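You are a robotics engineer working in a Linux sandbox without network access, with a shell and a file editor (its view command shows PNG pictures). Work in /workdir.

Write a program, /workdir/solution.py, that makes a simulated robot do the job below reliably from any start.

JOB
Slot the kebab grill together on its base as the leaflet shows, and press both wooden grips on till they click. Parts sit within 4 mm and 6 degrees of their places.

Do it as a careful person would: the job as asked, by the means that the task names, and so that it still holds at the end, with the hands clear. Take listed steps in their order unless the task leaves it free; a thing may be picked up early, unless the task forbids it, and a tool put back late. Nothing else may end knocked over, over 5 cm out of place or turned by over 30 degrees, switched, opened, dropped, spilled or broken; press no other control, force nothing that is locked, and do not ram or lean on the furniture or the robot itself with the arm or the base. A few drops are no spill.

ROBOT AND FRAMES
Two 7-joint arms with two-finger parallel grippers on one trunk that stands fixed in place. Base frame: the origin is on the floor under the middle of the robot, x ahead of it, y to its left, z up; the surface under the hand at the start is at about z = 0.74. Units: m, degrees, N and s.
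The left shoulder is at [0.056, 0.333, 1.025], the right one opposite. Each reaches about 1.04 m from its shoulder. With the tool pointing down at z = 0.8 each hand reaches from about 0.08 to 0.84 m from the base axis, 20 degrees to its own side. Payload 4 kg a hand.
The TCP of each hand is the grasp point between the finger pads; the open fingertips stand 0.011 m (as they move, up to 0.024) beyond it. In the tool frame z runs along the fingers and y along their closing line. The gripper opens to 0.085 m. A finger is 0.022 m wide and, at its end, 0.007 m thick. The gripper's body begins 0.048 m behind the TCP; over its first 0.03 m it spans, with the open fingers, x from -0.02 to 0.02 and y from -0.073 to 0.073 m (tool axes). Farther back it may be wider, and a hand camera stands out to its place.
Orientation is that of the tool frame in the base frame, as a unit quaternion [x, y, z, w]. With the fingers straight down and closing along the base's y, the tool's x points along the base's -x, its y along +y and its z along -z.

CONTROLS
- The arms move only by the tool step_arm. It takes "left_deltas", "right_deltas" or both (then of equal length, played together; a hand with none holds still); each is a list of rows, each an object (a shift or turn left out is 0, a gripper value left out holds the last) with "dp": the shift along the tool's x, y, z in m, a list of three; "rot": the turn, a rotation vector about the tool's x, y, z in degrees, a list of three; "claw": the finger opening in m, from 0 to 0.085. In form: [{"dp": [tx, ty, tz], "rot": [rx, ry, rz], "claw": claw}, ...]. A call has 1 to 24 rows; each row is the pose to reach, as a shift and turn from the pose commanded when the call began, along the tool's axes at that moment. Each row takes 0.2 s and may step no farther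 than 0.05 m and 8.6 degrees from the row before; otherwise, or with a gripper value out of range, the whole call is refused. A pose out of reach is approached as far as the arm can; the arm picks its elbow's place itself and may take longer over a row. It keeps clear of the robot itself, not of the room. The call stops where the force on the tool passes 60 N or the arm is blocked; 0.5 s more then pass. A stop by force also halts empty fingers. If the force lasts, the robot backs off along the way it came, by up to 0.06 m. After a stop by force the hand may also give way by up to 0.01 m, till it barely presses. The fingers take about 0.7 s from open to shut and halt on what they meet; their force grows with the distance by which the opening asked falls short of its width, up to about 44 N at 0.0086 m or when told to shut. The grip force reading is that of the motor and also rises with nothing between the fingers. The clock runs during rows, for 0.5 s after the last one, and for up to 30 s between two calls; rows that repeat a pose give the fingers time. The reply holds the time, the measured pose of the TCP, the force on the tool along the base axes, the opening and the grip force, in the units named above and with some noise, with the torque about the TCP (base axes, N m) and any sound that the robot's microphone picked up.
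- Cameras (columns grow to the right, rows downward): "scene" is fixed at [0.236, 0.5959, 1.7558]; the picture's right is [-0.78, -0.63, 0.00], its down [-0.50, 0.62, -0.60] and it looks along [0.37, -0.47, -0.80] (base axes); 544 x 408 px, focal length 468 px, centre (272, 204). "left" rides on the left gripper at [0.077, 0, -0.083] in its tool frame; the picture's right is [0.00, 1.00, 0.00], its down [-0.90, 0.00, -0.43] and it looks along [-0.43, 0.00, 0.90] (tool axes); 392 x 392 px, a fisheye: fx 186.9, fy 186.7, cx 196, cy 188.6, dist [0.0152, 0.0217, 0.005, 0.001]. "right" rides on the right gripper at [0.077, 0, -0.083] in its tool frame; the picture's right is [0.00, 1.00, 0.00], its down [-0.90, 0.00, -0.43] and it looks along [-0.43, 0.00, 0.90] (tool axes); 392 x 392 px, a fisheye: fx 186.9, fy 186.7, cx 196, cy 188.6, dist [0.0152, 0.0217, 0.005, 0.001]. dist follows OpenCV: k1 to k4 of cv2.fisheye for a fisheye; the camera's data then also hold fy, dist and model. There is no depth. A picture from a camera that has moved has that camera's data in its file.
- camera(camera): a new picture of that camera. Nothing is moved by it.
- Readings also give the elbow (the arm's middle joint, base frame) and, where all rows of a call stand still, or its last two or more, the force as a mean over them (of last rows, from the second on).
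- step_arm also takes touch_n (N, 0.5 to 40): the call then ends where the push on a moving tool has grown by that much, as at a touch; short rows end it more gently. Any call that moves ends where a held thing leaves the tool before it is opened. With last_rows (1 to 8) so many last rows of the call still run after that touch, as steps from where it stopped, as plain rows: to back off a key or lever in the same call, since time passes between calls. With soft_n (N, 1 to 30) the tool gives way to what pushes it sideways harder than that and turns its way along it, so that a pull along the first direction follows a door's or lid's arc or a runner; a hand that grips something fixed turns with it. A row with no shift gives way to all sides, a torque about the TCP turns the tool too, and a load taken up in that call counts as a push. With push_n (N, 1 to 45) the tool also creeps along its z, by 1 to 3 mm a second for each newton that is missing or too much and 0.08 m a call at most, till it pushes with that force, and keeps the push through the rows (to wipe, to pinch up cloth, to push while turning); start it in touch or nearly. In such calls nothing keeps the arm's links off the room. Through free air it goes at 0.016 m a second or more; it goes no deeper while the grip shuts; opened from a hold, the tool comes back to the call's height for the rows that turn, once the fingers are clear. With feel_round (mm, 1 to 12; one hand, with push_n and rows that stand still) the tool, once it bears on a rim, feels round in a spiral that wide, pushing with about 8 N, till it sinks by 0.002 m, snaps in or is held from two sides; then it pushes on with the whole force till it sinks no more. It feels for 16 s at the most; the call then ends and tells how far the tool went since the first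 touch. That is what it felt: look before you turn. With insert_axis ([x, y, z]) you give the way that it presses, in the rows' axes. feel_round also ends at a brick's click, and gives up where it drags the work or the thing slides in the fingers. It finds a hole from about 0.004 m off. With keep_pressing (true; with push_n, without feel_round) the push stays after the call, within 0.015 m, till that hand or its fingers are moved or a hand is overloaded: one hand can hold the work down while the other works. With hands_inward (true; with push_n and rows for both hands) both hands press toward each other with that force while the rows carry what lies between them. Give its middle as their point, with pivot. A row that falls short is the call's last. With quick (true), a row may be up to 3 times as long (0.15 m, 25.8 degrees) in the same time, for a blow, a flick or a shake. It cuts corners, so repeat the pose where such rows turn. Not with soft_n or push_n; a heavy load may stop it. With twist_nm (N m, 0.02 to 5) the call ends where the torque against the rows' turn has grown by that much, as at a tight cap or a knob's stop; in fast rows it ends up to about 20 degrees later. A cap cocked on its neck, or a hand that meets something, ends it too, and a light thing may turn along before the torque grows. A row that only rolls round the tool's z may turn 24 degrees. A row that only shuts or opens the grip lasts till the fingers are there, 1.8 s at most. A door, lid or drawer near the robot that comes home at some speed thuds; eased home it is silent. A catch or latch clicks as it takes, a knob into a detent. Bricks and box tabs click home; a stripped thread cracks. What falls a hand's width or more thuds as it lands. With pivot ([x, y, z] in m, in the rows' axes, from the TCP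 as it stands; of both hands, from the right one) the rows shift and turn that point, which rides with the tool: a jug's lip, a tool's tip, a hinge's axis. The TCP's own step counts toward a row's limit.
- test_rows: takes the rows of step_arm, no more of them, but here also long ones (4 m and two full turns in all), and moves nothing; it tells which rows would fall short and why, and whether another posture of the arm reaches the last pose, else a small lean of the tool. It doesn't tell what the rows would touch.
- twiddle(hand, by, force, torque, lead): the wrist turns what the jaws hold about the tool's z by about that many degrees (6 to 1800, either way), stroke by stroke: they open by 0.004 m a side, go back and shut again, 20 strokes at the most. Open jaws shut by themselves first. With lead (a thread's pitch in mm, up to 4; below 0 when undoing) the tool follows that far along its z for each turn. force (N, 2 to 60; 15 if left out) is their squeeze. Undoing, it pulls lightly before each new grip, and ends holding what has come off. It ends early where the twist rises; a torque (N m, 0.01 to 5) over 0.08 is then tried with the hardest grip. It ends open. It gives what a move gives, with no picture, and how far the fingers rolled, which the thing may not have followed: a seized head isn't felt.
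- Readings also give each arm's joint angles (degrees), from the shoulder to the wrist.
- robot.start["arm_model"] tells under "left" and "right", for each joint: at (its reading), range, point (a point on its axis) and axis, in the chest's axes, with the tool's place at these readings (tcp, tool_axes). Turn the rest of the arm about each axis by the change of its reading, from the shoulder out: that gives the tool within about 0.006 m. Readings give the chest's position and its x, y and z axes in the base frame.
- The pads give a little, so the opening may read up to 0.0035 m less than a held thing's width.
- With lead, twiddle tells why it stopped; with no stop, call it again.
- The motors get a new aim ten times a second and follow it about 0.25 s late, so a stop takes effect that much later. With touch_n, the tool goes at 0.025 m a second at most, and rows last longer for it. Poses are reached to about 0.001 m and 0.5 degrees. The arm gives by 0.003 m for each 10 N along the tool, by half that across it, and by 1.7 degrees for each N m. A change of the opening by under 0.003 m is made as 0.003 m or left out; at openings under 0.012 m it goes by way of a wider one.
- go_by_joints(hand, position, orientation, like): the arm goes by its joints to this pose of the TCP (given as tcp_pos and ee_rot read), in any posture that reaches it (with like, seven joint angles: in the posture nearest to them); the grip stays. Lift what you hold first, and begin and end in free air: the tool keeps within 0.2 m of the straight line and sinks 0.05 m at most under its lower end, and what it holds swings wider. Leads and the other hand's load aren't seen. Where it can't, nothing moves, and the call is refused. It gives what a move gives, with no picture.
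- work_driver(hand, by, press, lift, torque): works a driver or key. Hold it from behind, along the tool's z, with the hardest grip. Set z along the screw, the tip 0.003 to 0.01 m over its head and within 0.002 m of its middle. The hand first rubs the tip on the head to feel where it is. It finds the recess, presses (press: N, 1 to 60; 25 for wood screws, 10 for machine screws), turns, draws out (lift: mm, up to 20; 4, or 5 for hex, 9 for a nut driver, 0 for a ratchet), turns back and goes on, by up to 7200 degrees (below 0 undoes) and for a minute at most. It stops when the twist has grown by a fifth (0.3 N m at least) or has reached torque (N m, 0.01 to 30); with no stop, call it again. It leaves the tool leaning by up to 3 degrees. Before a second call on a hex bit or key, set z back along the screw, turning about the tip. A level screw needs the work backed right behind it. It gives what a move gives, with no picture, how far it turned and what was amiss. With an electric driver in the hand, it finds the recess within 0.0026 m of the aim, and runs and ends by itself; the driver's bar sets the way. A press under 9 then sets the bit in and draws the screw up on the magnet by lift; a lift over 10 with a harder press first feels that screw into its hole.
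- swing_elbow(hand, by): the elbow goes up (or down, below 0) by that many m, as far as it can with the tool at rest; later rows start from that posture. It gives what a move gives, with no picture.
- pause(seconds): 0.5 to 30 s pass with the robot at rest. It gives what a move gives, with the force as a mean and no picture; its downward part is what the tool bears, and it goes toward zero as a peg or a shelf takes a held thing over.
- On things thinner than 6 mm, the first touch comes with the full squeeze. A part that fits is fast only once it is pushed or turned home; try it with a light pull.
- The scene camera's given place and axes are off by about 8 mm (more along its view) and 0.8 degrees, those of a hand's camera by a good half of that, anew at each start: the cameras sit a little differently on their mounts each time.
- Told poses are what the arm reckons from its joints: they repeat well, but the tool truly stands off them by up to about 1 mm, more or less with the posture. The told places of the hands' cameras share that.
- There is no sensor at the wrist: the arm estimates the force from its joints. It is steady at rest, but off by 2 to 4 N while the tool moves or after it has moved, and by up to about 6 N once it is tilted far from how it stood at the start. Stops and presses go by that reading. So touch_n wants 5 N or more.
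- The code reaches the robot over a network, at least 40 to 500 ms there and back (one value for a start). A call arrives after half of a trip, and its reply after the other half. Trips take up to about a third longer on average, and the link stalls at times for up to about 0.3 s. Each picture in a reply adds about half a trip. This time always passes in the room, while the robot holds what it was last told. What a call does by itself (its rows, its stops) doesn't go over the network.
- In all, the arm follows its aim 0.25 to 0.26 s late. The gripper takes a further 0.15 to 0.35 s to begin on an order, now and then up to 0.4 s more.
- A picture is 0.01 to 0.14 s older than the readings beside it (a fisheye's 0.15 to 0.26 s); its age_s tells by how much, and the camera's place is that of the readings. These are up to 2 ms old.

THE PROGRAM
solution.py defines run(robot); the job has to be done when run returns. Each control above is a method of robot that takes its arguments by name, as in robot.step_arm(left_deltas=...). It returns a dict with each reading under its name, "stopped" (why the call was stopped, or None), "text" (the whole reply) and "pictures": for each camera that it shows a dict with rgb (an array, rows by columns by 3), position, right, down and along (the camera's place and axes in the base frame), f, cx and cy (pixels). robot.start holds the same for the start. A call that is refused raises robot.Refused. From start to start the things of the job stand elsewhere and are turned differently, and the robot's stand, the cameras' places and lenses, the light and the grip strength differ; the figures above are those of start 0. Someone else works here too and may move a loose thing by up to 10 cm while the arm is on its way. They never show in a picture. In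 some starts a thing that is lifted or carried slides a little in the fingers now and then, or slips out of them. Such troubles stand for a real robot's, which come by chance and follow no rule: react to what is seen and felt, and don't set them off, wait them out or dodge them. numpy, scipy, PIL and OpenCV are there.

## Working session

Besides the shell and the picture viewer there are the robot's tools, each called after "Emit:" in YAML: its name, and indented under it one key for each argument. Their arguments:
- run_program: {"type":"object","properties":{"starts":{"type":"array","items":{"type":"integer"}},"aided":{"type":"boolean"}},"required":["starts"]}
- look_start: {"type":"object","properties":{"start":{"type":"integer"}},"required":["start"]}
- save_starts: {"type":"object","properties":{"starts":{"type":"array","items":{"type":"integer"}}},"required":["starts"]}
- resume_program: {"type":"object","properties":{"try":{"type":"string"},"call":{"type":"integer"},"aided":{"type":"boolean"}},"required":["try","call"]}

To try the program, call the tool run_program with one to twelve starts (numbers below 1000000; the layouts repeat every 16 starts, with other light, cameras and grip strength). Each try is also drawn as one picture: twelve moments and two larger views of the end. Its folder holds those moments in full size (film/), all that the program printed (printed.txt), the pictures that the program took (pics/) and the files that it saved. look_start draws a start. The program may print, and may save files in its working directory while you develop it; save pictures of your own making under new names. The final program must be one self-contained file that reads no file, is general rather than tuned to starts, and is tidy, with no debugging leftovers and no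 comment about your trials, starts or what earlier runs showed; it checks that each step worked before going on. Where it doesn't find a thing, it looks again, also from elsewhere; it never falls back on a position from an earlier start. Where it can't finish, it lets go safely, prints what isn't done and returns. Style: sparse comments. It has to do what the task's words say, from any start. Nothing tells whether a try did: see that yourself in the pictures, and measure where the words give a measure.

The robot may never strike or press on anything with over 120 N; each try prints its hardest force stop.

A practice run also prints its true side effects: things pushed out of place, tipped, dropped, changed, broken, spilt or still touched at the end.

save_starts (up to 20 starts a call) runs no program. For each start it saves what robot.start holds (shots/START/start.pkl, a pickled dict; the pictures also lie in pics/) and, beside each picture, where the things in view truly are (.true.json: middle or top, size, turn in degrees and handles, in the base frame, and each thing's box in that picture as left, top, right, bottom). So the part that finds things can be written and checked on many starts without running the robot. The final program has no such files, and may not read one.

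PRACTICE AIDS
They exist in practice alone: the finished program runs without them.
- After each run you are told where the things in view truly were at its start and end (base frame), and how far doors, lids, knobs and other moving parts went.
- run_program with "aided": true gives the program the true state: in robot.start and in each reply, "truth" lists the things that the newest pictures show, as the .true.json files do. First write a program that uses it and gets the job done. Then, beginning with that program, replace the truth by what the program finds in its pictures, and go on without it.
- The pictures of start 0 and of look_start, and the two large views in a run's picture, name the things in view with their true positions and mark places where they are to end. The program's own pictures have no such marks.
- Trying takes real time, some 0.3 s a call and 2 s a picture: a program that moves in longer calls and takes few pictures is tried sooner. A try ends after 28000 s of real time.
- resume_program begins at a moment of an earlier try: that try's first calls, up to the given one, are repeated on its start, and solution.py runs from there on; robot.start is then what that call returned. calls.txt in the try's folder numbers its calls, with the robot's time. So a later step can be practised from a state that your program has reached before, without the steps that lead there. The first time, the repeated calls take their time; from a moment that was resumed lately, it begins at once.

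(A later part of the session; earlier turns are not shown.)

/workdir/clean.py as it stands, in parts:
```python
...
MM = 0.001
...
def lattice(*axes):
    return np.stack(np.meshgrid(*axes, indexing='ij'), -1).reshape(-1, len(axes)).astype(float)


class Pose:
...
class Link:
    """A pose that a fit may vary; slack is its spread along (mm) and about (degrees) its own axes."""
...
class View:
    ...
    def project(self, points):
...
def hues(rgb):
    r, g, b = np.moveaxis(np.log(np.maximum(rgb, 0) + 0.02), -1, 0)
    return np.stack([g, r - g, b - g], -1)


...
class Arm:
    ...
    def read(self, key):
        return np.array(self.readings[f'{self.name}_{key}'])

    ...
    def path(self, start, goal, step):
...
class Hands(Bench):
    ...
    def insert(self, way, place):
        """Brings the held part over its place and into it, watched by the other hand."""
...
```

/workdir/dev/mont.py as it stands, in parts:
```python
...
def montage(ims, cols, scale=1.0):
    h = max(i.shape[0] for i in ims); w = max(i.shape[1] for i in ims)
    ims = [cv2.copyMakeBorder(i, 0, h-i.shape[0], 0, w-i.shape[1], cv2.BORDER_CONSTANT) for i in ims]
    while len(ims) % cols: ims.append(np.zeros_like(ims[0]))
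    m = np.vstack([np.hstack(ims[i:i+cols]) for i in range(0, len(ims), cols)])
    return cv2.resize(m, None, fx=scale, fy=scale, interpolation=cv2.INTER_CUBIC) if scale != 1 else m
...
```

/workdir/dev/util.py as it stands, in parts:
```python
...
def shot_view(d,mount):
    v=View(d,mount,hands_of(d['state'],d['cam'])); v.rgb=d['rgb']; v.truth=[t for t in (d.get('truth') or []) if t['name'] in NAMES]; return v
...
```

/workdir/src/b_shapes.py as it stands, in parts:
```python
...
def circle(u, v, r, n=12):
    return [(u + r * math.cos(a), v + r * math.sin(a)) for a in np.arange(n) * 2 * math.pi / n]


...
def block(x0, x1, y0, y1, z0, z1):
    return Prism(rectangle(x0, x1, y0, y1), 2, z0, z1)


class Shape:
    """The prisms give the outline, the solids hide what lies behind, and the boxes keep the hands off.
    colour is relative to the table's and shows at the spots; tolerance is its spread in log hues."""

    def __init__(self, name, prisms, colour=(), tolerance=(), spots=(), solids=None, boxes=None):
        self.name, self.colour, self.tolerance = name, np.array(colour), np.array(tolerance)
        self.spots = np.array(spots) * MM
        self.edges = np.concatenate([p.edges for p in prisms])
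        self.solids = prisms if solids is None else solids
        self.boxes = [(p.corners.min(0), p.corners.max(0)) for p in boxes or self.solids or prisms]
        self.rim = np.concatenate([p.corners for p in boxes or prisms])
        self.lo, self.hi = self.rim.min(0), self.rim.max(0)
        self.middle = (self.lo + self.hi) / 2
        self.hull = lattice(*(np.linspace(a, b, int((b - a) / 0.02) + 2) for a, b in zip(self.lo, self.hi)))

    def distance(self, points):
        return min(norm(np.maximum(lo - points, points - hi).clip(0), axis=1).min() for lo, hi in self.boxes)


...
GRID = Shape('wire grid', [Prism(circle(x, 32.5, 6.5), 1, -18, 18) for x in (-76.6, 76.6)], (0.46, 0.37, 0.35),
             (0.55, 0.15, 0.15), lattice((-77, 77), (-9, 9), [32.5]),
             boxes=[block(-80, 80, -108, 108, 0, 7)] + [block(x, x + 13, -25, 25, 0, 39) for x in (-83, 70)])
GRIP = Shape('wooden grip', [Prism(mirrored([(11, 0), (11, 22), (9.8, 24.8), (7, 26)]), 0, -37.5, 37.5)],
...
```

```bash
cd /workdir && cat src/h_job.py; cat dev/z_log.py
```

```text
# The job

RIM_HOLDS = [hold for spot in [(x, y, 42, 0) for x in range(-80, 81, 20) for y in (-88.4, 88.4)]
             + [(x, y, 42, 90) for x in (-148.5, 148.5) for y in (-20, 0, 20)]
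             for hold in holds(*spot, (0, 15, 30, 45), 3, 24)]
ROLL_HOLDS = holds(0, 0, 0, 90, [-25], 76, 85)


def grip_holds(grip):
    """All holds that serve to move a grip about, also where it lies close to something."""
    width = 26 if 45 < grip.pose.tilt < 135 else 22
    return (holds(0, 0, 27, 0, range(0, 51, 10), width, 46) + holds(0, 0, 0, 90, range(-30, 46, 15), 76, 85, 3)
            + [hold for x in (-24, 24) for hold in holds(x, 0, 27, 0, range(-45, 46, 15), width, 40, 3)])


class Job(Hands):
    def spots(self, grip, obstacles):
        """Free poses for a grip on the table as it is rolled now: roomy, near and well away from the edge first."""
        found = []
        for point in lattice(np.arange(0.3, 0.72, 0.025), np.arange(-0.5, 0.35, 0.025)):
            depth = cv2.pointPolygonTest(self.ground, tuple(point), True)
            clear = room(at(point, TABLE + 0.02)[None], obstacles)
            if depth > 0.02 and clear > 0.03:
                found.append((0.3 * norm(point - centre(grip)[:2]) - 3 * min(clear, 0.12) - min(depth, 0.12), *point))
        for (_, x, y), yaw in itertools.product(sorted(found), range(0, 360, 30)):
            pose = flat(x, y, TABLE, yaw) * footing(grip).inv() * grip.pose
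            if room(pose(GRIP.hull), obstacles) > 0.018:
                yield fixed(GRIP, pose)

    def setting(self, grip, wanted, obstacles):
        """A way to move a grip to a spot that is as wanted, else to one that both arms reach."""
        def shared(spot):
            return len({way.arm for way in self.ways(spot, grip_holds(spot)[:6], obstacles) if way.cost < 1.5}) == 2

        ways = sorted(self.ways(grip, grip_holds(grip)), key=lambda way: way.cost)[:6]
        for test in (wanted, shared) if ways else ():
            for spot in self.spots(grip, obstacles):
                able = [way for way in ways if way.arm.strain(way.tool(spot.pose)) < 1.5]
                for way in able if able and test(spot) else ():
                    if hand_room(way.tool(spot.pose), way.opening, self.besides(grip)) > 0.008:
                        way.goal = spot.pose
                        return way
        return None

    def rolling(self, grip, obstacles, limit=2.0):
        """A way to take a grip by its ends and give it a quarter turn toward upright."""
        options = []
        for way in () if grip.tumbled else self.ways(grip, ROLL_HOLDS, obstacles):
            forward = rz(way.tool().yaw) @ X
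            R = rv(90 * np.cross(forward, Z)) @ grip.pose.R
            way.goal = Pose(at(centre(grip) - R @ GRIP.middle, TABLE - (GRIP.rim @ R[2]).min()), R)
            tools = way.tool(), way.tool(way.goal), way.tool(way.goal).shifted(0.04 * Z)
            cost = way.arm.strain(*tools)
            if (forward @ grip.pose.R[:, 2] > -0.5 and cost < limit
                    and min(hand_room(tool, way.opening, obstacles) for tool in tools) > 0.03):
                options.append((cost + way.cost, way))
        return options and cheapest(options)[1]

    def headroom(self, way, goal):
        """The lowest height at which hand and grip pass everything on their way."""
        arm, obstacles = way.arm, self.besides(way.part)
        for height in np.arange(max(arm.pose.t[2], goal.t[2]) + 0.03, CLEAR + 0.05, 0.015):
            tools = map(arm.eased, arm.path(raised(arm.pose, height), raised(goal, height), 0.02))
            if all(min(hand_room(tool, way.width, obstacles), room((tool * way.held)(GRIP.hull), obstacles)) > 0.018
                   for tool in tools):
                return height
        return None

    def relay(self, way):
        """Puts a grip down again at the way's goal."""
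        if self.take(way):
            arm, goal = way.arm, way.tool(way.goal)
            self.carry(way, goal.shifted(0.02 * Z), self.headroom(way, goal))
            arm.move(goal, step=0.003, touch_n=7)
            self.release(way, way.opening)
            self.loose.append(fixed(GRIP, way.goal))
            arm.go(arm.pose.shifted(0.04 * Z), step=0.02)

    def advance_grip(self):
        """Fits a grip that stands upright in reach, or else brings one a step nearer to that."""
        def fitting(grip):
            options = [(*self.fitting(self.ways(grip, obstacles=obstacles), self.base.pose * place), place)
                       for place in self.vacant(GRIP)]
            return cheapest(option for option in options if option[0] < 7)

        for grip in sorted(self.lying(GRIP)[::-1], key=lambda grip: grip.pose.tilt > 45):
            obstacles = self.besides(grip)
            if grip.pose.tilt > 45:
                way = self.rolling(grip, obstacles) or self.setting(
                    grip, lambda spot: self.rolling(spot, obstacles, 0.8), obstacles)
            elif option := fitting(grip):
                return self.install(option[1], option[3])
            else:
                way = self.setting(grip, fitting, obstacles)
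            if way:
                return self.relay(way)
        raise Trouble('no grip is in reach')

    def worst_strain(self, base, ways):
        """The strain of the hardest step that is left, were the base at this pose."""
        worst = 0.0
        for shape, parts in ways.items():
            table = [[self.fitting(part, base * place)[0] for place in self.vacant(shape)] for part in parts]
            worst = max(worst, min(max((row[k] for k, row in enumerate(rows)), default=0)
                                   for rows in itertools.permutations(table)))
            if worst == math.inf:
                break
        return worst

    def base_goal(self):
        """If a place is hard to reach, the nearest free pose of the base at which none is."""
        ways = {shape: [list(self.ways(part, obstacles=[])) for part in self.lying(shape)]
                for shape in (GRID, END, SIDE, COAL)}
        grip = fixed(GRIP, Pose())
        ways[GRIP] = [[Way(hold.cost, self.arms[1], grip, hold.tool, hold) for hold in HANDLING[GRIP].holds]] * 2
        for part in itertools.chain(*ways.values()):
            least = min((way.cost for way in part), default=0)
            for way in part:
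                way.cost = 0.5 * (way.cost - least)
        obstacles = [body for body in self.besides(*self.grill) if body.shape is not GRIP]
        options = [(self.worst_strain(self.base.pose, ways) - 0.7, None)]
        for d in sorted(lattice(np.arange(-0.2, 0.021, 0.01), np.arange(-0.1, 0.101, 0.01), [0]), key=norm):
            if options[-1][0] < 2.2 + 10 * norm(d):
                break
            goal = self.base.pose.shifted(d)
            if norm(d) > 0.015 and room(goal(BASE.hull), obstacles) > 0.012:
                options.append((self.worst_strain(goal, ways) + 10 * norm(d), goal))
        return (cheapest(options) or [None, None])[1]

    def drag_base(self, goal):
        """Slides the base over the table, pinching its rim where the pull passes near its middle."""
        pull = at(goal.t - self.base.pose.t, 0)
        options = []
        for way in self.ways(self.base, RIM_HOLDS):
            lever = way.tool()(0.012 * Z) - centre(self.base)
            options.append((way.cost + way.arm.strain(way.tool(goal)) + 60 * abs(np.cross(lever, pull)[2]) / norm(pull)
                            + (lever @ pull < 0), way))
        if not cheapest(options):
            raise Trouble('the base is out of reach')
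        way = cheapest(options)[1]
        if self.take(way):
            way.origin = None
            try:
                way.arm.go(way.arm.pose.shifted(pull), step=0.008)
            finally:
                self.release(way, way.opening)
            self.base.chain[0].renew(self.base.pose.shifted(pull))
            way.arm.travel(self.lookout(way))
            self.locate(self.base, [self.look(way.arm)])

    def make_room(self):
        """One step toward having the base in reach and no grip in its way; true once that is so."""
        goal = self.base_goal()
        swept = [fixed(BASE, Pose(t, self.base.pose.R))
                 for t in np.linspace(self.base.pose.t, (goal or self.base.pose).t, 4)]
        built = [fixed(shape, swept[-1].pose * place) for shape in PLACES for place in PLACES[shape]]

        def clear(grip):
            ways = self.ways(grip, grip_holds(grip), [swept[-1], *built, *self.furniture])
            return room(grip.pose(GRIP.hull), swept) > (0.015 if goal else 0) and any(way.cost < 2.5 for way in ways)

        for grip in self.lying(GRIP):
            way = not clear(grip) and self.setting(grip, clear, swept + built + self.besides(grip))
            if way:
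                return self.relay(way)
        return not goal or self.drag_base(goal)

    def step(self):
        """Does the next thing that the leaflet calls for, or what has to come before it."""
        if self.unclicked:
            return self.click(self.unclicked[0])
        shape = next(shape for shape in PLACES if self.vacant(shape))
        if not self.lying(shape):
            raise Trouble(f'the {shape.name} is not to be seen')
        if not self.fitted and not self.make_room():
            return None
        if shape is GRIP:
            return self.advance_grip()
        table = {(part, place): self.fitting(self.ways(part), self.base.pose * place)
                 for part in self.lying(shape) for place in self.vacant(shape)}
        options = [(cost - 9 * part.tumbled + sum(min(table[key][0], 20) for key in table if not {part, place} & {*key}),
                    way, place) for (part, place), (cost, way, _) in table.items()]
        if not cheapest(options):
            raise Trouble(f'the {shape.name} is out of reach')
        return self.install(*cheapest(options)[1:])

    def undone(self):
        return ([f'{shape.name} not fitted' for shape in PLACES for _ in self.vacant(shape)]
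                + ['wooden grip not clicked home'] * len(self.unclicked))

    def work(self, attempt, setbacks):
        views = self.tour(attempt)
        if self.ground is None:
            self.survey(views)
        else:
            self.review(views, around(self.spot, 0.09 + 0.05 * setbacks) if self.spot is not None else AREA)
        idle = 0
        while left := self.undone():
            self.step()
            idle = idle + 1 if self.undone() == left else 0
            if idle > 12:
                raise Trouble('the work makes no headway')


def run(robot):
    job, setbacks = Job(robot), 0
    for attempt in itertools.count():
        left = job.undone()
        try:
            job.work(attempt, setbacks)
        except (Trouble, robot.Refused) as trouble:
            print(f'Setback: {trouble}')
        finally:
            job.let_go()
        setbacks = setbacks + 1 if job.undone() == left else 1
        if not job.undone() or setbacks > 5:
            break
    print('Not done: ' + ', '.join(job.undone()) if job.undone() else 'The grill is put together.')


# ---- development logging ----
import pickle as _pk, traceback as _tb, time as _time
np.set_printoptions(suppress=True, linewidth=220, precision=4)
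_S = {'shots': [], 'log': open('log.txt', 'w'), 'job': None, 'truth': [], 'depth': 0, 'events': []}
_NAMES = {'grill base': BASE, 'grill end plate': END, 'grill side plate': SIDE, 'charcoal plate': COAL, 'wire grid': GRID, 'wooden grip': GRIP}
def _now(): return _S['job'].arms[0].readings['time'] if _S['job'] else 0
def L(*a):
    print('%6.1f' % _now(), ' ' * _S['depth'], *a, file=_S['log'], flush=True)
def _err(body):
    T = [t for t in _S['truth'] if _NAMES.get(t['name']) is body.shape]
    if not T: return ''
    t = min(T, key=lambda t: norm(centre(body) - t['centre']))
    return 'err %s t%.0f/%.0f' % (((centre(body) - t['centre']) * 1000).round(1), t['tilt'], body.pose.tilt)
def _show(x):
    if isinstance(x, Body): return '%s%s y%.0f' % (x.shape.name[:4], centre(x).round(3), x.pose.yaw)
    if isinstance(x, Way): return '%s %s lean%.0f c%.1f' % (x.arm.name, _show(x.part) + ' w%.0f ' % (x.width * 1000) + _show(x.goal), angle(x.tool().R[:, 2], -Z), x.cost)
    if isinstance(x, Pose): return 'P%s y%.0f' % (x.t.round(3), x.yaw)
    if isinstance(x, (bool, np.bool_)): return str(x)
    if isinstance(x, float): return '%.2f' % x
    return ''
def _wrap(cls, name, after=None, quiet=False):
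    if not hasattr(cls, name): return
    f = getattr(cls, name)
    def g(self, *a, **k):
        if not quiet: L('>' + name, *[_show(x) for x in a])
        _S['depth'] += 1; t0 = _time.process_time()
        try: r = f(self, *a, **k)
        except Trouble as e:
            L('TROUBLE in', name, e); raise
        finally: _S['depth'] -= 1
        if after: after(self, r, *a)
        elif r is not None: L('<' + name, _show(r), 'cpu %.0f' % (_time.process_time() - t0))
        return r
    setattr(cls, name, g)
_call = Arm.call
def _logged_call(self, control, **k):
    try: return _call(self, control, **k)
    finally:
        extra = [l for l in self.readings['text'].split('\n') if l and not l.startswith(('time', 'left', 'right', 'chest'))]
        if extra: L('  *', self.name, self.pose.t, 'F', self.read('ft_force'), 'gap', self.gap, [e[:160] for e in extra], self.read('joint angles').round())
Arm.call = _logged_call
_follow = Arm.follow
def _logged_follow(self, poses, *a, **k):
    p0 = self.pose; r = _follow(self, poses, *a, **k)
    if not r and 'touch_n' not in k: L('  * SHORT', self.name, 'from', p0.t, 'to', poses[-1].t, poses[-1].R[:, 2].round(2), 'at', self.pose.t, self.pose.R[:, 2].round(2), 'off %.1f' % norm(rotvec(self.pose.R.T @ poses[-1].R)), len(poses), self.read('joint angles').round(), self.posture(poses[-1]).round())
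    return r
Arm.follow = _logged_follow
def _look(self, arm):
    rep = self.robot.camera(camera=arm.name); d = dict(rep['pictures'][arm.name])
    d.update(cam=arm.name, truth=rep.get('truth'), tag='%.0f' % _now(), mount=(arm.mount.pose.t, arm.mount.pose.R),
             state={k: v for k, v in arm.readings.items() if k not in ('arm_model', 'pictures', 'text', 'truth')},
             bodies=[(b.shape.name, b.pose.t, b.pose.R) for b in self.besides()])
    if _S['shots'] and _S['shots'][-1]['tag'] == d['tag']: _S['truth'] = _S['truth'] + (d['truth'] or [])
    else: _S['truth'] = d['truth'] or []
    _S['shots'].append(d)
    v = View(d, arm.mount, [(a.pose, a.gap) for a in (arm, self.other(arm))]); v.n = len(_S['shots']) - 1
    return v
Bench.look = _look
_fit = fit
def fit(views, bodies, *a, **k):
    _fit(views, bodies, *a, **k); _S['last'] = bodies
    for v in views:
        _S['shots'][v.n]['fit'] = ((v.pose.t, v.pose.R), [(b.shape.name, b.pose.t, b.pose.R) for b in bodies])
def _scores(bs): return ' '.join('%s %.2f/%d' % (b.shape.name[:4], b.score, b.seen) for b in bs)
def _after_gauge(self, seat, way, place, turn):
    d = way.arm.pose * way.held; g = seat * way.held; slid = way.first.inv() * way.held if hasattr(way, 'first') else Pose()
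    L('gauge #%d' % (len(_S['shots']) - 2), 'off', ((d.inv() * g).t * 1000).round(1), rotvec(d.R.T @ g.R).round(2), 'slid', (slid.t * 1000).round(1), rotvec(slid.R).round(1), _scores(_S['last']), _err(_S['last'][0]))
def _after_take(self, ok, way):
    if ok: way.first = way.held; L('<take', _show(way), 'gap', way.arm.gap, 'force', way.arm.read('grip_force'), 'span %.3f' % norm(way.arm.stretch(way.arm.pose)), way.arm.read('joint angles').round())
    else: L('<take none', len(self.misses), 'gap', way.arm.gap)
def _after_track(self, r, part, views, *a):
    L('track', [v.n for v in views][:3], _show(part), _scores(_S['last']), _err(part),
      *(['play'] + [(b.chain[1].x * b.chain[1].sigma * [1e3, 1e3, 1e3, 1, 1, 1]).round(1) for b in list(self.fitted.values())[-2:]] if part is self.base else []))
def _after_survey(self, r):
    for b in self.grill + self.loose: L('  ', _show(b), '%.2f' % b.score, _err(b))
_shift = Arm.shift
def _logged_shift(self, d):
    p = self.pose.t; _shift(self, d)
    _S.setdefault('steps', []).append('%.1f:%.1f%s' % ((self.pose.t[2] - 0.74) * 1000, self.push, '' if norm(d[:2]) < 5e-4 else '~'))
Arm.shift = _logged_shift
def _after_steps(self, r, *a):
    L('steps', r, ' '.join(_S.pop('steps', [])), *(['seat %.1f' % ((a[1].t[2] - 0.74) * 1000), 'F', a[0].arm.read('ft_force')] if len(a) > 1 and isinstance(a[1], Pose) else []))
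_wrap(Bench, 'survey', lambda s, r, v: _after_survey(s, r)); _wrap(Bench, 'review', lambda s, r, *a: _after_survey(s, r)); _wrap(Bench, 'track', _after_track, True)
_wrap(Bench, 'find', lambda s, r, sh, *a: s.ground is not None and L('find', sh.name, r and (_show(r), '%.2f' % r.rating, _err(r))), True)
_wrap(Bench, 'find_fallen', lambda s, r, sh, *a: L('fallen', sh.name, r and (_show(r), '%.2f' % r.rating, r.tumbled, _err(r))), True)
_wrap(Hands, 'take', _after_take, True); _wrap(Hands, 'gauge', _after_gauge, True); _wrap(Hands, 'lower', _after_steps, True); _wrap(Hands, 'press', _after_steps, True)
for _n in ('base_goal', 'vantage', 'headroom'): _wrap(Job, _n, None, True)
for _n in 'install click relay drag_base let_go'.split(): _wrap(Job, _n)
_work = Job.work
def _logged_work(self, *a):
    try: _work(self, *a)
    except Exception as e:
        L('SETBACK', repr(e), _truth_now(self.robot) if _S['truth'] else ''); raise
Job.work = _logged_work
def _truth_now(robot):
    return [(t['name'][-10:], t['centre'], t['yaw'], t['tilt']) for t in robot.camera(camera='scene').get('truth') or [] if t['name'] in _NAMES]
_rolled = rolled_right
def rolled_right(views, grip, others):
    b = _rolled(views, grip, others); L('rolled', 'cap', b.pose.R[:, 2].round(2), 'rating %.2f' % b.rating, [(t['yaw'], t['tilt']) for t in _S['truth'] if t['name'] == 'wooden grip' and norm(centre(b) - t['centre']) < .02][:1]); return b
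_init = Bench.__init__
def _logged_init(self, robot): _init(self, robot); _S['job'] = self
Bench.__init__ = _logged_init
_tour = Bench.tour
def _logged_tour(self, n):
    r = _tour(self, n); _S['truth'] = [t for d in _S['shots'][-8:] for t in d['truth'] or []]; L('tour', len(_S['shots']) - 8); return r
Bench.tour = _logged_tour
_run = run
def run(robot):
    try: _run(robot)
    except Exception:
        L(' < '.join(l.strip() for l in _tb.format_exc().splitlines()[::-1] if l.startswith('    ') and '^' not in l and '~' not in l and 'try:' not in l)[:500], _tb.format_exc().splitlines()[-1]); print(_tb.format_exc().splitlines()[-1])
    finally: _pk.dump(_S['shots'], open('shots.pkl', 'wb'))
```

```bash
cd /workdir && cat dev/t14.py dev/util.py dev/ov.py dev/mont.py; ls runs | tail -30; grep -n "nearer" -A32 src_017/h_job.py | head -120
```

```text
# tumbled search on a saved tour: t14.py run first_shot shape x y
import sys,time; sys.path.insert(0,'/workdir/dev')
from util import *
globals().update({k:v for k,v in load_src('abcdef').items() if not k.startswith('__')})
import util; util.View=View; util.Link=Link
run=glob.glob('/workdir/runs/%s'%sys.argv[1])[0]; S=pickle.load(open(run+'/shots.pkl','rb')); k=int(sys.argv[2]); shape=globals()[sys.argv[3]]
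SH={s.name:s for s in (BASE,END,SIDE,COAL,GRID,GRIP,RACK)}
shots=S[k:k+8] if k>=0 else S[-8:]
views=[shot_view(d,Link(Pose(*d['mount']))) for d in shots]
others=[Body(SH[n],Link(Pose(t,R))) for n,t,R in shots[-1]['bodies']]
T={(t['name'],tuple(t['centre']),t['yaw'],t['tilt']) for d in shots for t in d['truth'] or [] if shape.name in t['name']}
print(T)
def show(tag,b,t0): print(tag, b and ('%.2f/%.2f/%d'%(b.rating,b.score,b.seen),centre(b).round(3),'yaw %.0f tilt %.0f'%(b.pose.yaw,b.pose.tilt),b.pose.R[:,2].round(2)),'%.0fs'%(time.time()-t0))
t0=time.time(); b=search(views,shape,RESTS[shape],AREA,others); show('std',b,t0)
t0=time.time(); rests=[resting(shape,*w) for w in itertools.product(*TUMBLES[shape])]
b=search(views,shape,rests,around([float(x) for x in sys.argv[4:6]],0.13),others,tumbled=True); show('tumbled',b,t0)
cv2.imwrite('/workdir/v/m.png',montage([draw(v,[b]+[o for o in others if o.shape is not RACK],s=1.2) for v in views],4))
import sys,pickle,json,glob,cv2,numpy as np
sys.path.insert(0,'/workdir/dev')
from mont import montage
np.set_printoptions(suppress=True,linewidth=200,precision=4)
def load_src(names='abc'):
    g={}
    for f in sorted(glob.glob('/workdir/src/*.py')):
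        if f.split('/')[-1][0] in names: exec(compile(open(f).read(),f,'exec'),g)
    return g
globals().update({k:v for k,v in load_src('abcd').items() if not k.startswith('__')})
NAMES={'grill base':BASE,'grill end plate':END,'grill side plate':SIDE,'charcoal plate':COAL,'wire grid':GRID,'wooden grip':GRIP}
def true_pose(t):
    sh=NAMES[t['name']]; c=np.array(t['centre'])
    if sh is BASE: return flat(c[0],c[1],0.74,t['yaw'])
    R=rz(t['yaw']+(90 if sh in(END,GRID,GRIP) else 0))
    if sh is GRIP and t['tilt']>45: R=rz(t['yaw'])@rv([0,90,0])@rz(90)
    return Pose(c-R@sh.middle,R)
def hands_of(state,cam):
    hs=[cam,'left' if cam=='right' else 'right']
    return [(Pose(state[h+'_tcp_pos'],Rotation.from_quat(state[h+'_ee_rot']).as_matrix()),state[h+'_finger_gap']) for h in hs]
def start_view(k,cam,mount=None):
    d=pickle.load(open(f'/workdir/shots/{k}/start.pkl','rb'))
    v=View(d['pictures'][cam],mount or Link(CAMERA,(3,3,3,.5,.5,.5)),hands_of(d,cam)); v.rgb=d['pictures'][cam]['rgb']
    from lay import things
    v.truth=[t for t in things(k) if t['name'] in NAMES]
    return v
def shot_view(d,mount):
    v=View(d,mount,hands_of(d['state'],d['cam'])); v.rgb=d['rgb']; v.truth=[t for t in (d.get('truth') or []) if t['name'] in NAMES]; return v
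def draw(v,bodies,s=3,g=0.7,crop=None):
    im=(255*(v.rgb[:,:,::-1]/255.)**g).astype(np.uint8)
    im=cv2.resize(im,None,fx=s,fy=s,interpolation=cv2.INTER_CUBIC)
    m=cv2.resize(v.clear,None,fx=s,fy=s,interpolation=cv2.INTER_NEAREST).astype(np.uint8)
    cv2.drawContours(im,cv2.findContours(m,cv2.RETR_LIST,cv2.CHAIN_APPROX_NONE)[0],-1,(255,128,0),1)
    for b in bodies:
        P,uv,n=v.outline(b,bodies)
        if not len(P): continue
        off,st,co=v.find_edges(uv,n,2,b.shape.colour)
        for p,o,a,c in zip(uv,off,st,co):
            u=np.round((p+0.5)*s-0.5).astype(int)
            col=(0,255,255) if c<=0.15 else (0,255,0) if (a>0.045 and abs(o)<1) else (255,0,255)
            cv2.rectangle(im,tuple(map(int,u)),tuple(map(int,u+(s>2))),col,-1)
    return im[:int(300*s)] if crop is None else im[int(crop[2]*s):int(crop[3]*s),int(crop[0]*s):int(crop[1]*s)]
import sys; sys.path.insert(0,'/workdir/dev')
from util import *
import glob
# usage: ov.py run "[idx]" [scale] [crop]
run=glob.glob('/workdir/runs/%s*'%sys.argv[1])[0]
S=pickle.load(open(run+'/shots.pkl','rb'))
SH={s.name:s for s in (BASE,END,SIDE,COAL,GRID,GRIP,RACK)}
s=float(sys.argv[3]) if len(sys.argv)>3 else 2
crop=eval(sys.argv[4]) if len(sys.argv)>4 else None
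ims=[]
for i in eval(sys.argv[2]):
    d=S[i]; v=shot_view(d,Link(Pose(*d['mount'])))
    if 'fit' in d:
        v.chain=(Link(Pose(*d['fit'][0])),); bodies=[Body(SH[n],Link(Pose(t,R))) for n,t,R in d['fit'][1]]
    else: bodies=[Body(SH[n],Link(Pose(t,R))) for n,t,R in d['bodies'] if n!='rack']
    ims.append(draw(v,bodies,s=s,crop=crop))
cv2.imwrite('/workdir/v/m.png',montage(ims,min(len(ims),2)))
import sys, cv2, numpy as np, pickle
def montage(ims, cols, scale=1.0):
    h = max(i.shape[0] for i in ims); w = max(i.shape[1] for i in ims)
    ims = [cv2.copyMakeBorder(i, 0, h-i.shape[0], 0, w-i.shape[1], cv2.BORDER_CONSTANT) for i in ims]
    while len(ims) % cols: ims.append(np.zeros_like(ims[0]))
    m = np.vstack([np.hstack(ims[i:i+cols]) for i in range(0, len(ims), cols)])
    return cv2.resize(m, None, fx=scale, fy=scale, interpolation=cv2.INTER_CUBIC) if scale != 1 else m
if __name__ == '__main__':
    S = pickle.load(open(sys.argv[1], 'rb'))
    idx = eval(sys.argv[2]); cols = int(sys.argv[3]); sc = float(sys.argv[4])
    g = float(sys.argv[5]) if len(sys.argv) > 5 else 1
    ims = [(255*(S[i]['rgb'][:, :, ::-1]/255.)**g).astype(np.uint8) for i in idx]
    cv2.imwrite('/workdir/v/m.png', montage(ims, cols, sc))
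016_start1
016_start10
016_start11
016_start4
016_start7
016_start8
017_start16
017_start17
017_start18
017_start19
017_start20
017_start21
017_start22
017_start25
017_start26
017_start28
017_start29
017_start31
018_start10
018_start16
018_start17
018_start18
018_start19
018_start20
018_start21
018_start22
018_start25
018_start28
018_start29
018_start31grep: src_017/h_job.py: No such file or directory
```

View /workdir/start0/pics/000_scene.png

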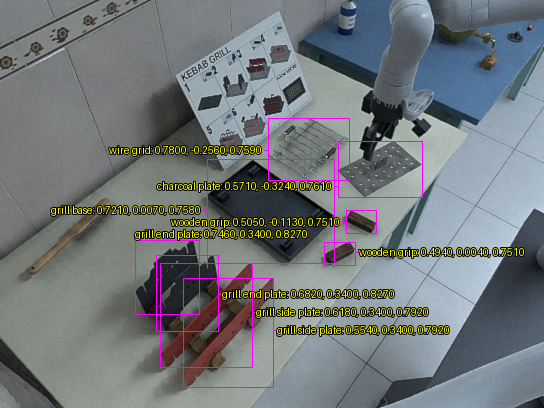

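```bash
cd /workdir && ls src_017; grep -n "def nearer" -B1 -A48 src_017/*.py | cut -d- -f3- | head -100; grep -n -i "wire" runs/017_start16/log.txt | head -20
```

```text
a_geom.py
b_shapes.py
c_sight.py
d_search.py
e_arm.py
f_bench.py
g_job.py

src_017/g_job.py:394:    def nearer(self, part, strain, around):
        """If the strain is too much where the part lies, the nearest free pose at which it is not."""
        options = [(strain(part.pose) - 0.7, None)]
        for d in sorted(lattice(np.arange(-0.2, 0.021, 0.01), np.arange(-0.1, 0.101, 0.01), [0]), key=norm):
            if options[-1][0] < 2.2 + 10 * norm(d):
                break
            goal = part.pose.shifted(d)
            if norm(d) > 0.015 and room(goal(part.shape.footprint), around) > 0.012:
                options.append((strain(goal) + 10 * norm(d), goal))
        return (cheapest(options) or [None, None])[1]

    def drag(self, part, goal):
        """Slides the base or the grid over the table, pinching it where the pull passes near its middle."""
        spots, width, opening = DRAG_HOLDS[part.shape]

        def choose():
            pull = (goal.t - before.t) / norm(goal.t - before.t)
            options = []
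            for spot in spots:
                lever = part.pose.R @ spot.t
                for way in self.ways(part, [(cost, spot * hold) for cost, hold in holds(0, (0, 15, 30, 45))], width, opening):
                    options.append((way.cost + way.arm.strain(way.tool(goal)) + 60 * abs(np.cross(lever, pull)[2])
                                    + (lever @ pull < 0), way))
            if not cheapest(options):
                raise Trouble(f'the {part.shape.name} is out of reach')
            return cheapest(options)[1]

        before = part.pose
        way = self.take(part, choose)
        arm = way.arm
        if before.near(part.pose, 0.01, 3):
            arm.go(arm.pose.shifted(at(goal.t - before.t, 0)), step=0.008)
            part.chain[0].renew(part.pose.shifted(at(goal.t - before.t, 0)))
        arm.claw(way.opening)
        arm.go(Pose(at(arm.pose.t, CLEAR + 0.05), arm.pose.R), exact=True)
        self.locate(part, [self.look(arm)])

    def make_room(self):
        """One step toward having the base in reach and no grip in its way; true once that is so."""
        goal = self.base_goal()
        way = np.linspace(self.base.pose.t, (goal or self.base.pose).t, 4)
        swept = [fixed(BASE, Pose(t, self.base.pose.R)) for t in way]
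        built = [fixed(shape, swept[-1].pose * place) for shape in PLACES for place in PLACES[shape]]

        def clear(grip):
            return room(grip.pose(GRIP.footprint), swept) > (0.015 if goal else 0) and \
                any(way.cost < 2.5 for way in self.ways(grip, obstacles=[swept[-1], *built, *self.furniture]))

        for grip in self.loose:
10:  98.3   find wire grid ('wire[ 0.779 -0.256  0.76 ] y-0', np.float64(0.94), 'err [-0.7 -0.2  0.5] t0/0')
19:  98.3     wire[ 0.779 -0.256  0.759] y-0 0.94 err [-1.5 -0.2  0.4] t0/0
38: 249.4  [('grill base', [0.721, 0.007, 0.758], 177.0, 0), ('grill end plate', [0.682, 0.34, 0.827], 0.0, 0), ('grill end plate', [0.746, 0.34, 0.827], 0.0, 0), ('grill side plate', [0.554, 0.34, 0.792], -90.0, 0), ('grill side plate', [0.618, 0.34, 0.792], -90.0, 0), ('charcoal plate', [0.571, -0.324, 0.761], 73.0, 0), ('wire grid', [0.78, -0.256, 0.759], 90.0, 0), ('wooden grip', [0.294, 0.19, 0.011], 179.0, 90), ('wooden grip', [0.505, -0.113, 0.751], 96.0, 90)]
```

```bash
cd /workdir && grep -n "install.*wire" -A22 runs/017_start18/log.txt | cut -c1-250; grep -n "DRAG_HOLDS" -A4 src_017/g_job.py | head -20; grep -n "self.nearer" -B6 -A6 src_017/g_job.py
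```

```text
95: 748.2  >install wire[ 0.737 -0.42   0.759] y15 P[0.    0.    0.128] y90
96- 757.2    track [48] wire[ 0.736 -0.421  0.759] y16 wire 0.89/33 err [-0.  -2.2  0.3] t0/0
97- 764.1    track [49] wire[ 0.736 -0.42   0.759] y16 wire 0.95/72 err [-0.2 -1.1  0.4] t0/0
98- 764.1    track [48, 49] wire[ 0.736 -0.42   0.759] y16 wire 0.96/109 err [-0.2 -1.2  0.3] t0/0
99- 780.1   <take right wire lean0 c0.0 gap 0.056 force 40.9 span 0.681 [-10.  68.  -7.  44.   7.  68.  20.]
100- 787.4   <vantage P[0.625 0.109 0.97 ] y-0 cpu 0
101- 793.1    track [50, 51] base[ 0.664 -0.05   0.759] y84 base 0.76/34 end  0.69/111 end  0.54/147 side 0.51/293 side 0.52/131 char 0.45/154 err [ 0.7 -0.5  1.1] t0/0 play [ 0.4 -1.   0.   1.2  0.1 -0.1] [ 0.9 -0.  -0.1  0.2 -0.  -0.2]
102- 793.1   gauge #50 off [  0.4   1.4 -44.6] [ 0.15 -0.99  0.28] slid [-0.2 -0.8  1.3] [-0.3  0.4 -0. ] wire 0.71/94 base 0.89/33 end  0.70/108 end  0.55/161 side 0.69/234 side 0.44/127 char 0.69/144 err [ 1.1 -0.5  0.4] t1/1
103- 812.5   steps True 186.3:-0.9 184.3:-1.1 182.1:-0.1 179.4:0.4 178.2:0.8 169.6:0.2 161.0:0.3 155.1:0.0 151.7:0.0 148.7:-0.9 seat 148.8 F [-0.3  2.3 -0.9]
104- 817.2   track [52, 53] base[ 0.664 -0.05   0.759] y84 base 0.83/26 end  0.76/105 end  0.57/153 side 0.68/252 side 0.51/154 char 0.49/172 wire 0.68/81 err [1.2 0.4 1.1] t0/0 play [-2.4  0.   0.5 -0.1  0.4  0.2] [-1.2 -0.2 -0.9 -0.  -0.1  0.7]
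105- 822.8  >shift wood[ 0.525 -0.05   0.751] y60 
106- 831.0    track [54] wood[ 0.526 -0.05   0.751] y60 wood 0.74/15 err [ 0.2 -0.5  0.2] t90/90
107- 838.1    track [55] wood[ 0.527 -0.05   0.751] y61 wood 0.85/49 err [ 0.7 -1.1  0.4] t90/90
108- 838.1    track [54, 55] wood[ 0.527 -0.05   0.752] y61 wood 0.89/66 err [ 0.7 -0.9  0.7] t90/90
109- 838.1    rolled cap [ 0.87 -0.49  0.  ] rating 0.43 [(-30.0, 90)]
110- 850.3   <take right wood lean30 c1.8 gap 0.0262 force 34.1 span 0.411 [  0.  48. -28. 113.   3.  -0.  41.]
111- 863.5  >roll wood[ 0.575 -0.325  0.751] y60
112- 874.2    track [56] wood[ 0.577 -0.325  0.751] y60 wood 0.89/31 err [ 1.  -0.5  0.2] t90/90
113- 880.0    track [57] wood[ 0.576 -0.326  0.751] y59 wood 0.95/81 err [ 0.4 -1.   0.3] t90/90
114- 880.0    track [56, 57] wood[ 0.577 -0.326  0.751] y60 wood 0.97/120 err [ 0.7 -0.9  0.5] t90/90
115- 880.0    rolled cap [ 0.86 -0.51 -0.  ] rating 0.37 [(-31.0, 90)]
116- 894.8   <take right wood lean25 c0.0 gap 0.0762 force 32.9 span 0.635 [-10.  64. -10.  61.  -2.  78. -26.]
117- 904.7  >install wood[ 0.577 -0.325  0.753] y60 P[-0.115  0.     0.147] y90
36:DRAG_HOLDS = {BASE: ([flat(x * MM, y * MM, 0.042) for x in range(-80, 81, 20) for y in (-88.4, 88.4)] +
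37-                     [flat(x * MM, y * MM, 0.042, 90) for x in (-148.5, 148.5) for y in (-20, 0, 20)], 0.003, 0.024),
38-              GRID: ([flat(x * MM, 0, 0.04, 90) for x in (-76.6, 76.6)], 0.013, 0.035)}
39-TURNS = Pose(), HALF_TURN
40-
--
407:        spots, width, opening = DRAG_HOLDS[part.shape]
408-
409-        def choose():
410-            pull = (goal.t - before.t) / norm(goal.t - before.t)
411-            options = []
386-        for options in ways.values():
387-            for part in options:
388-                least = min((way.cost for way in part), default=0)
389-                for way in part:
390-                    way.cost = 0.5 * (way.cost - least)
391-        around = [body for body in self.besides(*self.grill) if body.shape is not GRIP]
392:        return self.nearer(self.base, lambda pose: self.worst_strain(pose, ways), around)
393-
394-    def nearer(self, part, strain, around):
395-        """If the strain is too much where the part lies, the nearest free pose at which it is not."""
396-        options = [(strain(part.pose) - 0.7, None)]
397-        for d in sorted(lattice(np.arange(-0.2, 0.021, 0.01), np.arange(-0.1, 0.101, 0.01), [0]), key=norm):
398-            if options[-1][0] < 2.2 + 10 * norm(d):
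--
454-        parts, places = [part for part in self.loose if part.shape is shape], self.vacant(shape)
455-        if shape is GRIP:
456-            part = min(parts, key=lambda grip: (grip.pose.tilt > 45, norm(centre(grip) - self.arms[1].shoulder)))
457-            if not self.ready_grip(part, places[0]):
458-                return False
459-        else:
460:            goal = shape is GRID and self.nearer(parts[0], lambda pose: min(
461-                [way.cost for way in self.ways(fixed(GRID, pose), obstacles=[])] + [math.inf]), self.besides(parts[0]))
462-            if goal:
463-                return self.drag(parts[0], goal)
464-
465-            def worst(order):
466-                return max((self.fitting(self.ways(part), self.base.pose * place) or [math.inf])[0]
```

```bash
cd /workdir && python3 dev/mont.py runs/017_start18/shots.pkl "[48,49,50,51,52,53]" 3 1.5 0.8
```

```text
(no output)
```

View /workdir/v/m.png

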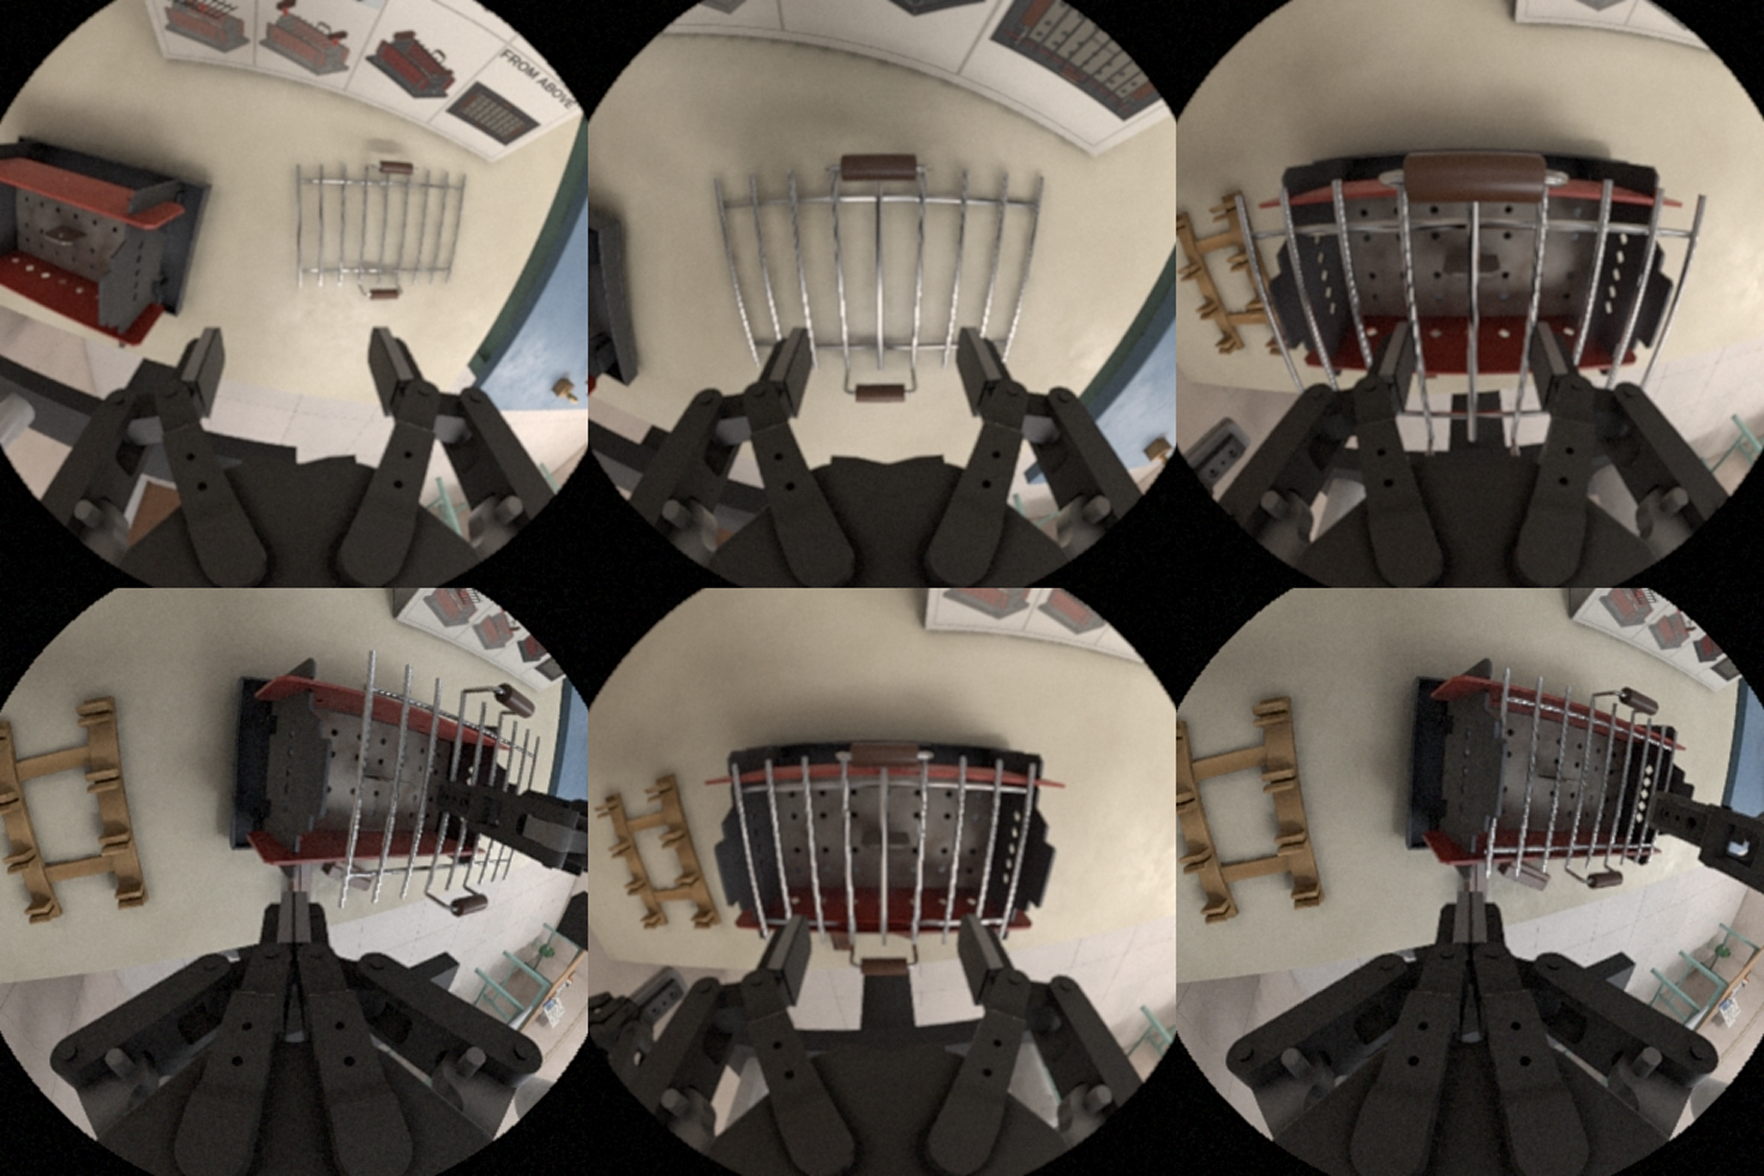

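```bash
cd /workdir && cp -r src src_018 && python3 - <<'E'
import re
p='src/b_shapes.py'; s=open(p).read()
s=s.replace('''    """The prisms give the outline, the solids hide what lies behind, and the boxes keep the hands off.
    colour is relative to the table's and shows at the spots; tolerance is its spread in log hues."""

    def __init__(self, name, prisms, colour=(), tolerance=(), spots=(), solids=None, boxes=None):
        self.name, self.colour, self.tolerance = name, np.array(colour), np.array(tolerance)
        self.spots = np.array(spots) * MM
''','''    """Prisms and wires give the outline, the solids hide what lies behind, and the boxes keep the hands off.
    colour is relative to the table's and shows at the spots; tolerance is its spread in log hues."""

    def __init__(self, name, prisms, colour=(), tolerance=(), spots=(), solids=None, boxes=None, wires=()):
        self.name, self.colour, self.tolerance = name, np.array(colour), np.array(tolerance)
        self.spots, self.wires = np.array(spots) * MM, np.reshape(wires, (-1, 2, 3)) * MM
''')
s=s.replace('''             boxes=[block(-80, 80, -108, 108, 0, 7)] + [block(x, x + 13, -25, 25, 0, 39) for x in (-83, 70)])''',
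'''             boxes=[block(-80, 80, -108, 108, 0, 7)] + [block(x, x + 13, -25, 25, 0, 39) for x in (-83, 70)],
             wires=[lattice((-76, 76), [26.5 * k], [5.5]) for k in range(-4, 5)]
             + [lattice([x], (-106, 106), [1.9]) for x in (-58, 58)])''')
open(p,'w').write(s)
E
cat > dev/t15.py <<'E'
import sys; sys.path.insert(0,'/workdir/dev')
from util import *
run=glob.glob('/workdir/runs/%s'%sys.argv[1])[0]; S=pickle.load(open(run+'/shots.pkl','rb'))
ims=[]
for i in eval(sys.argv[2]):
    d=S[i]; v=shot_view(d,Link(Pose(*d['mount'])))
    v.chain=(Link(Pose(*d['fit'][0])),); b=[Pose(t,R) for n,t,R in d['fit'][1] if n=='wire grid'][0]
    s=4; im=cv2.resize((255*(v.rgb[:,:,::-1]/255.)**.8).astype(np.uint8),None,fx=s,fy=s,interpolation=cv2.INTER_CUBIC)
    for a,c in GRID.wires:
        uv=v.project(b(np.linspace(a,c,12)))
        for p in uv: cv2.circle(im,tuple(map(int,np.round((p+.5)*s-.5))),2,(0,255,0),-1)
    uv=v.project(b(GRID.rim)); lo=((uv.min(0)-5)*s).astype(int).clip(0); hi=((uv.max(0)+5)*s).astype(int)
    ims.append(im[lo[1]:hi[1],lo[0]:hi[0]])
cv2.imwrite('/workdir/v/m.png',montage(ims,2))
E
python3 dev/t15.py 017_start18 "[49,52,51,53]"
```

```text
(no output)
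```

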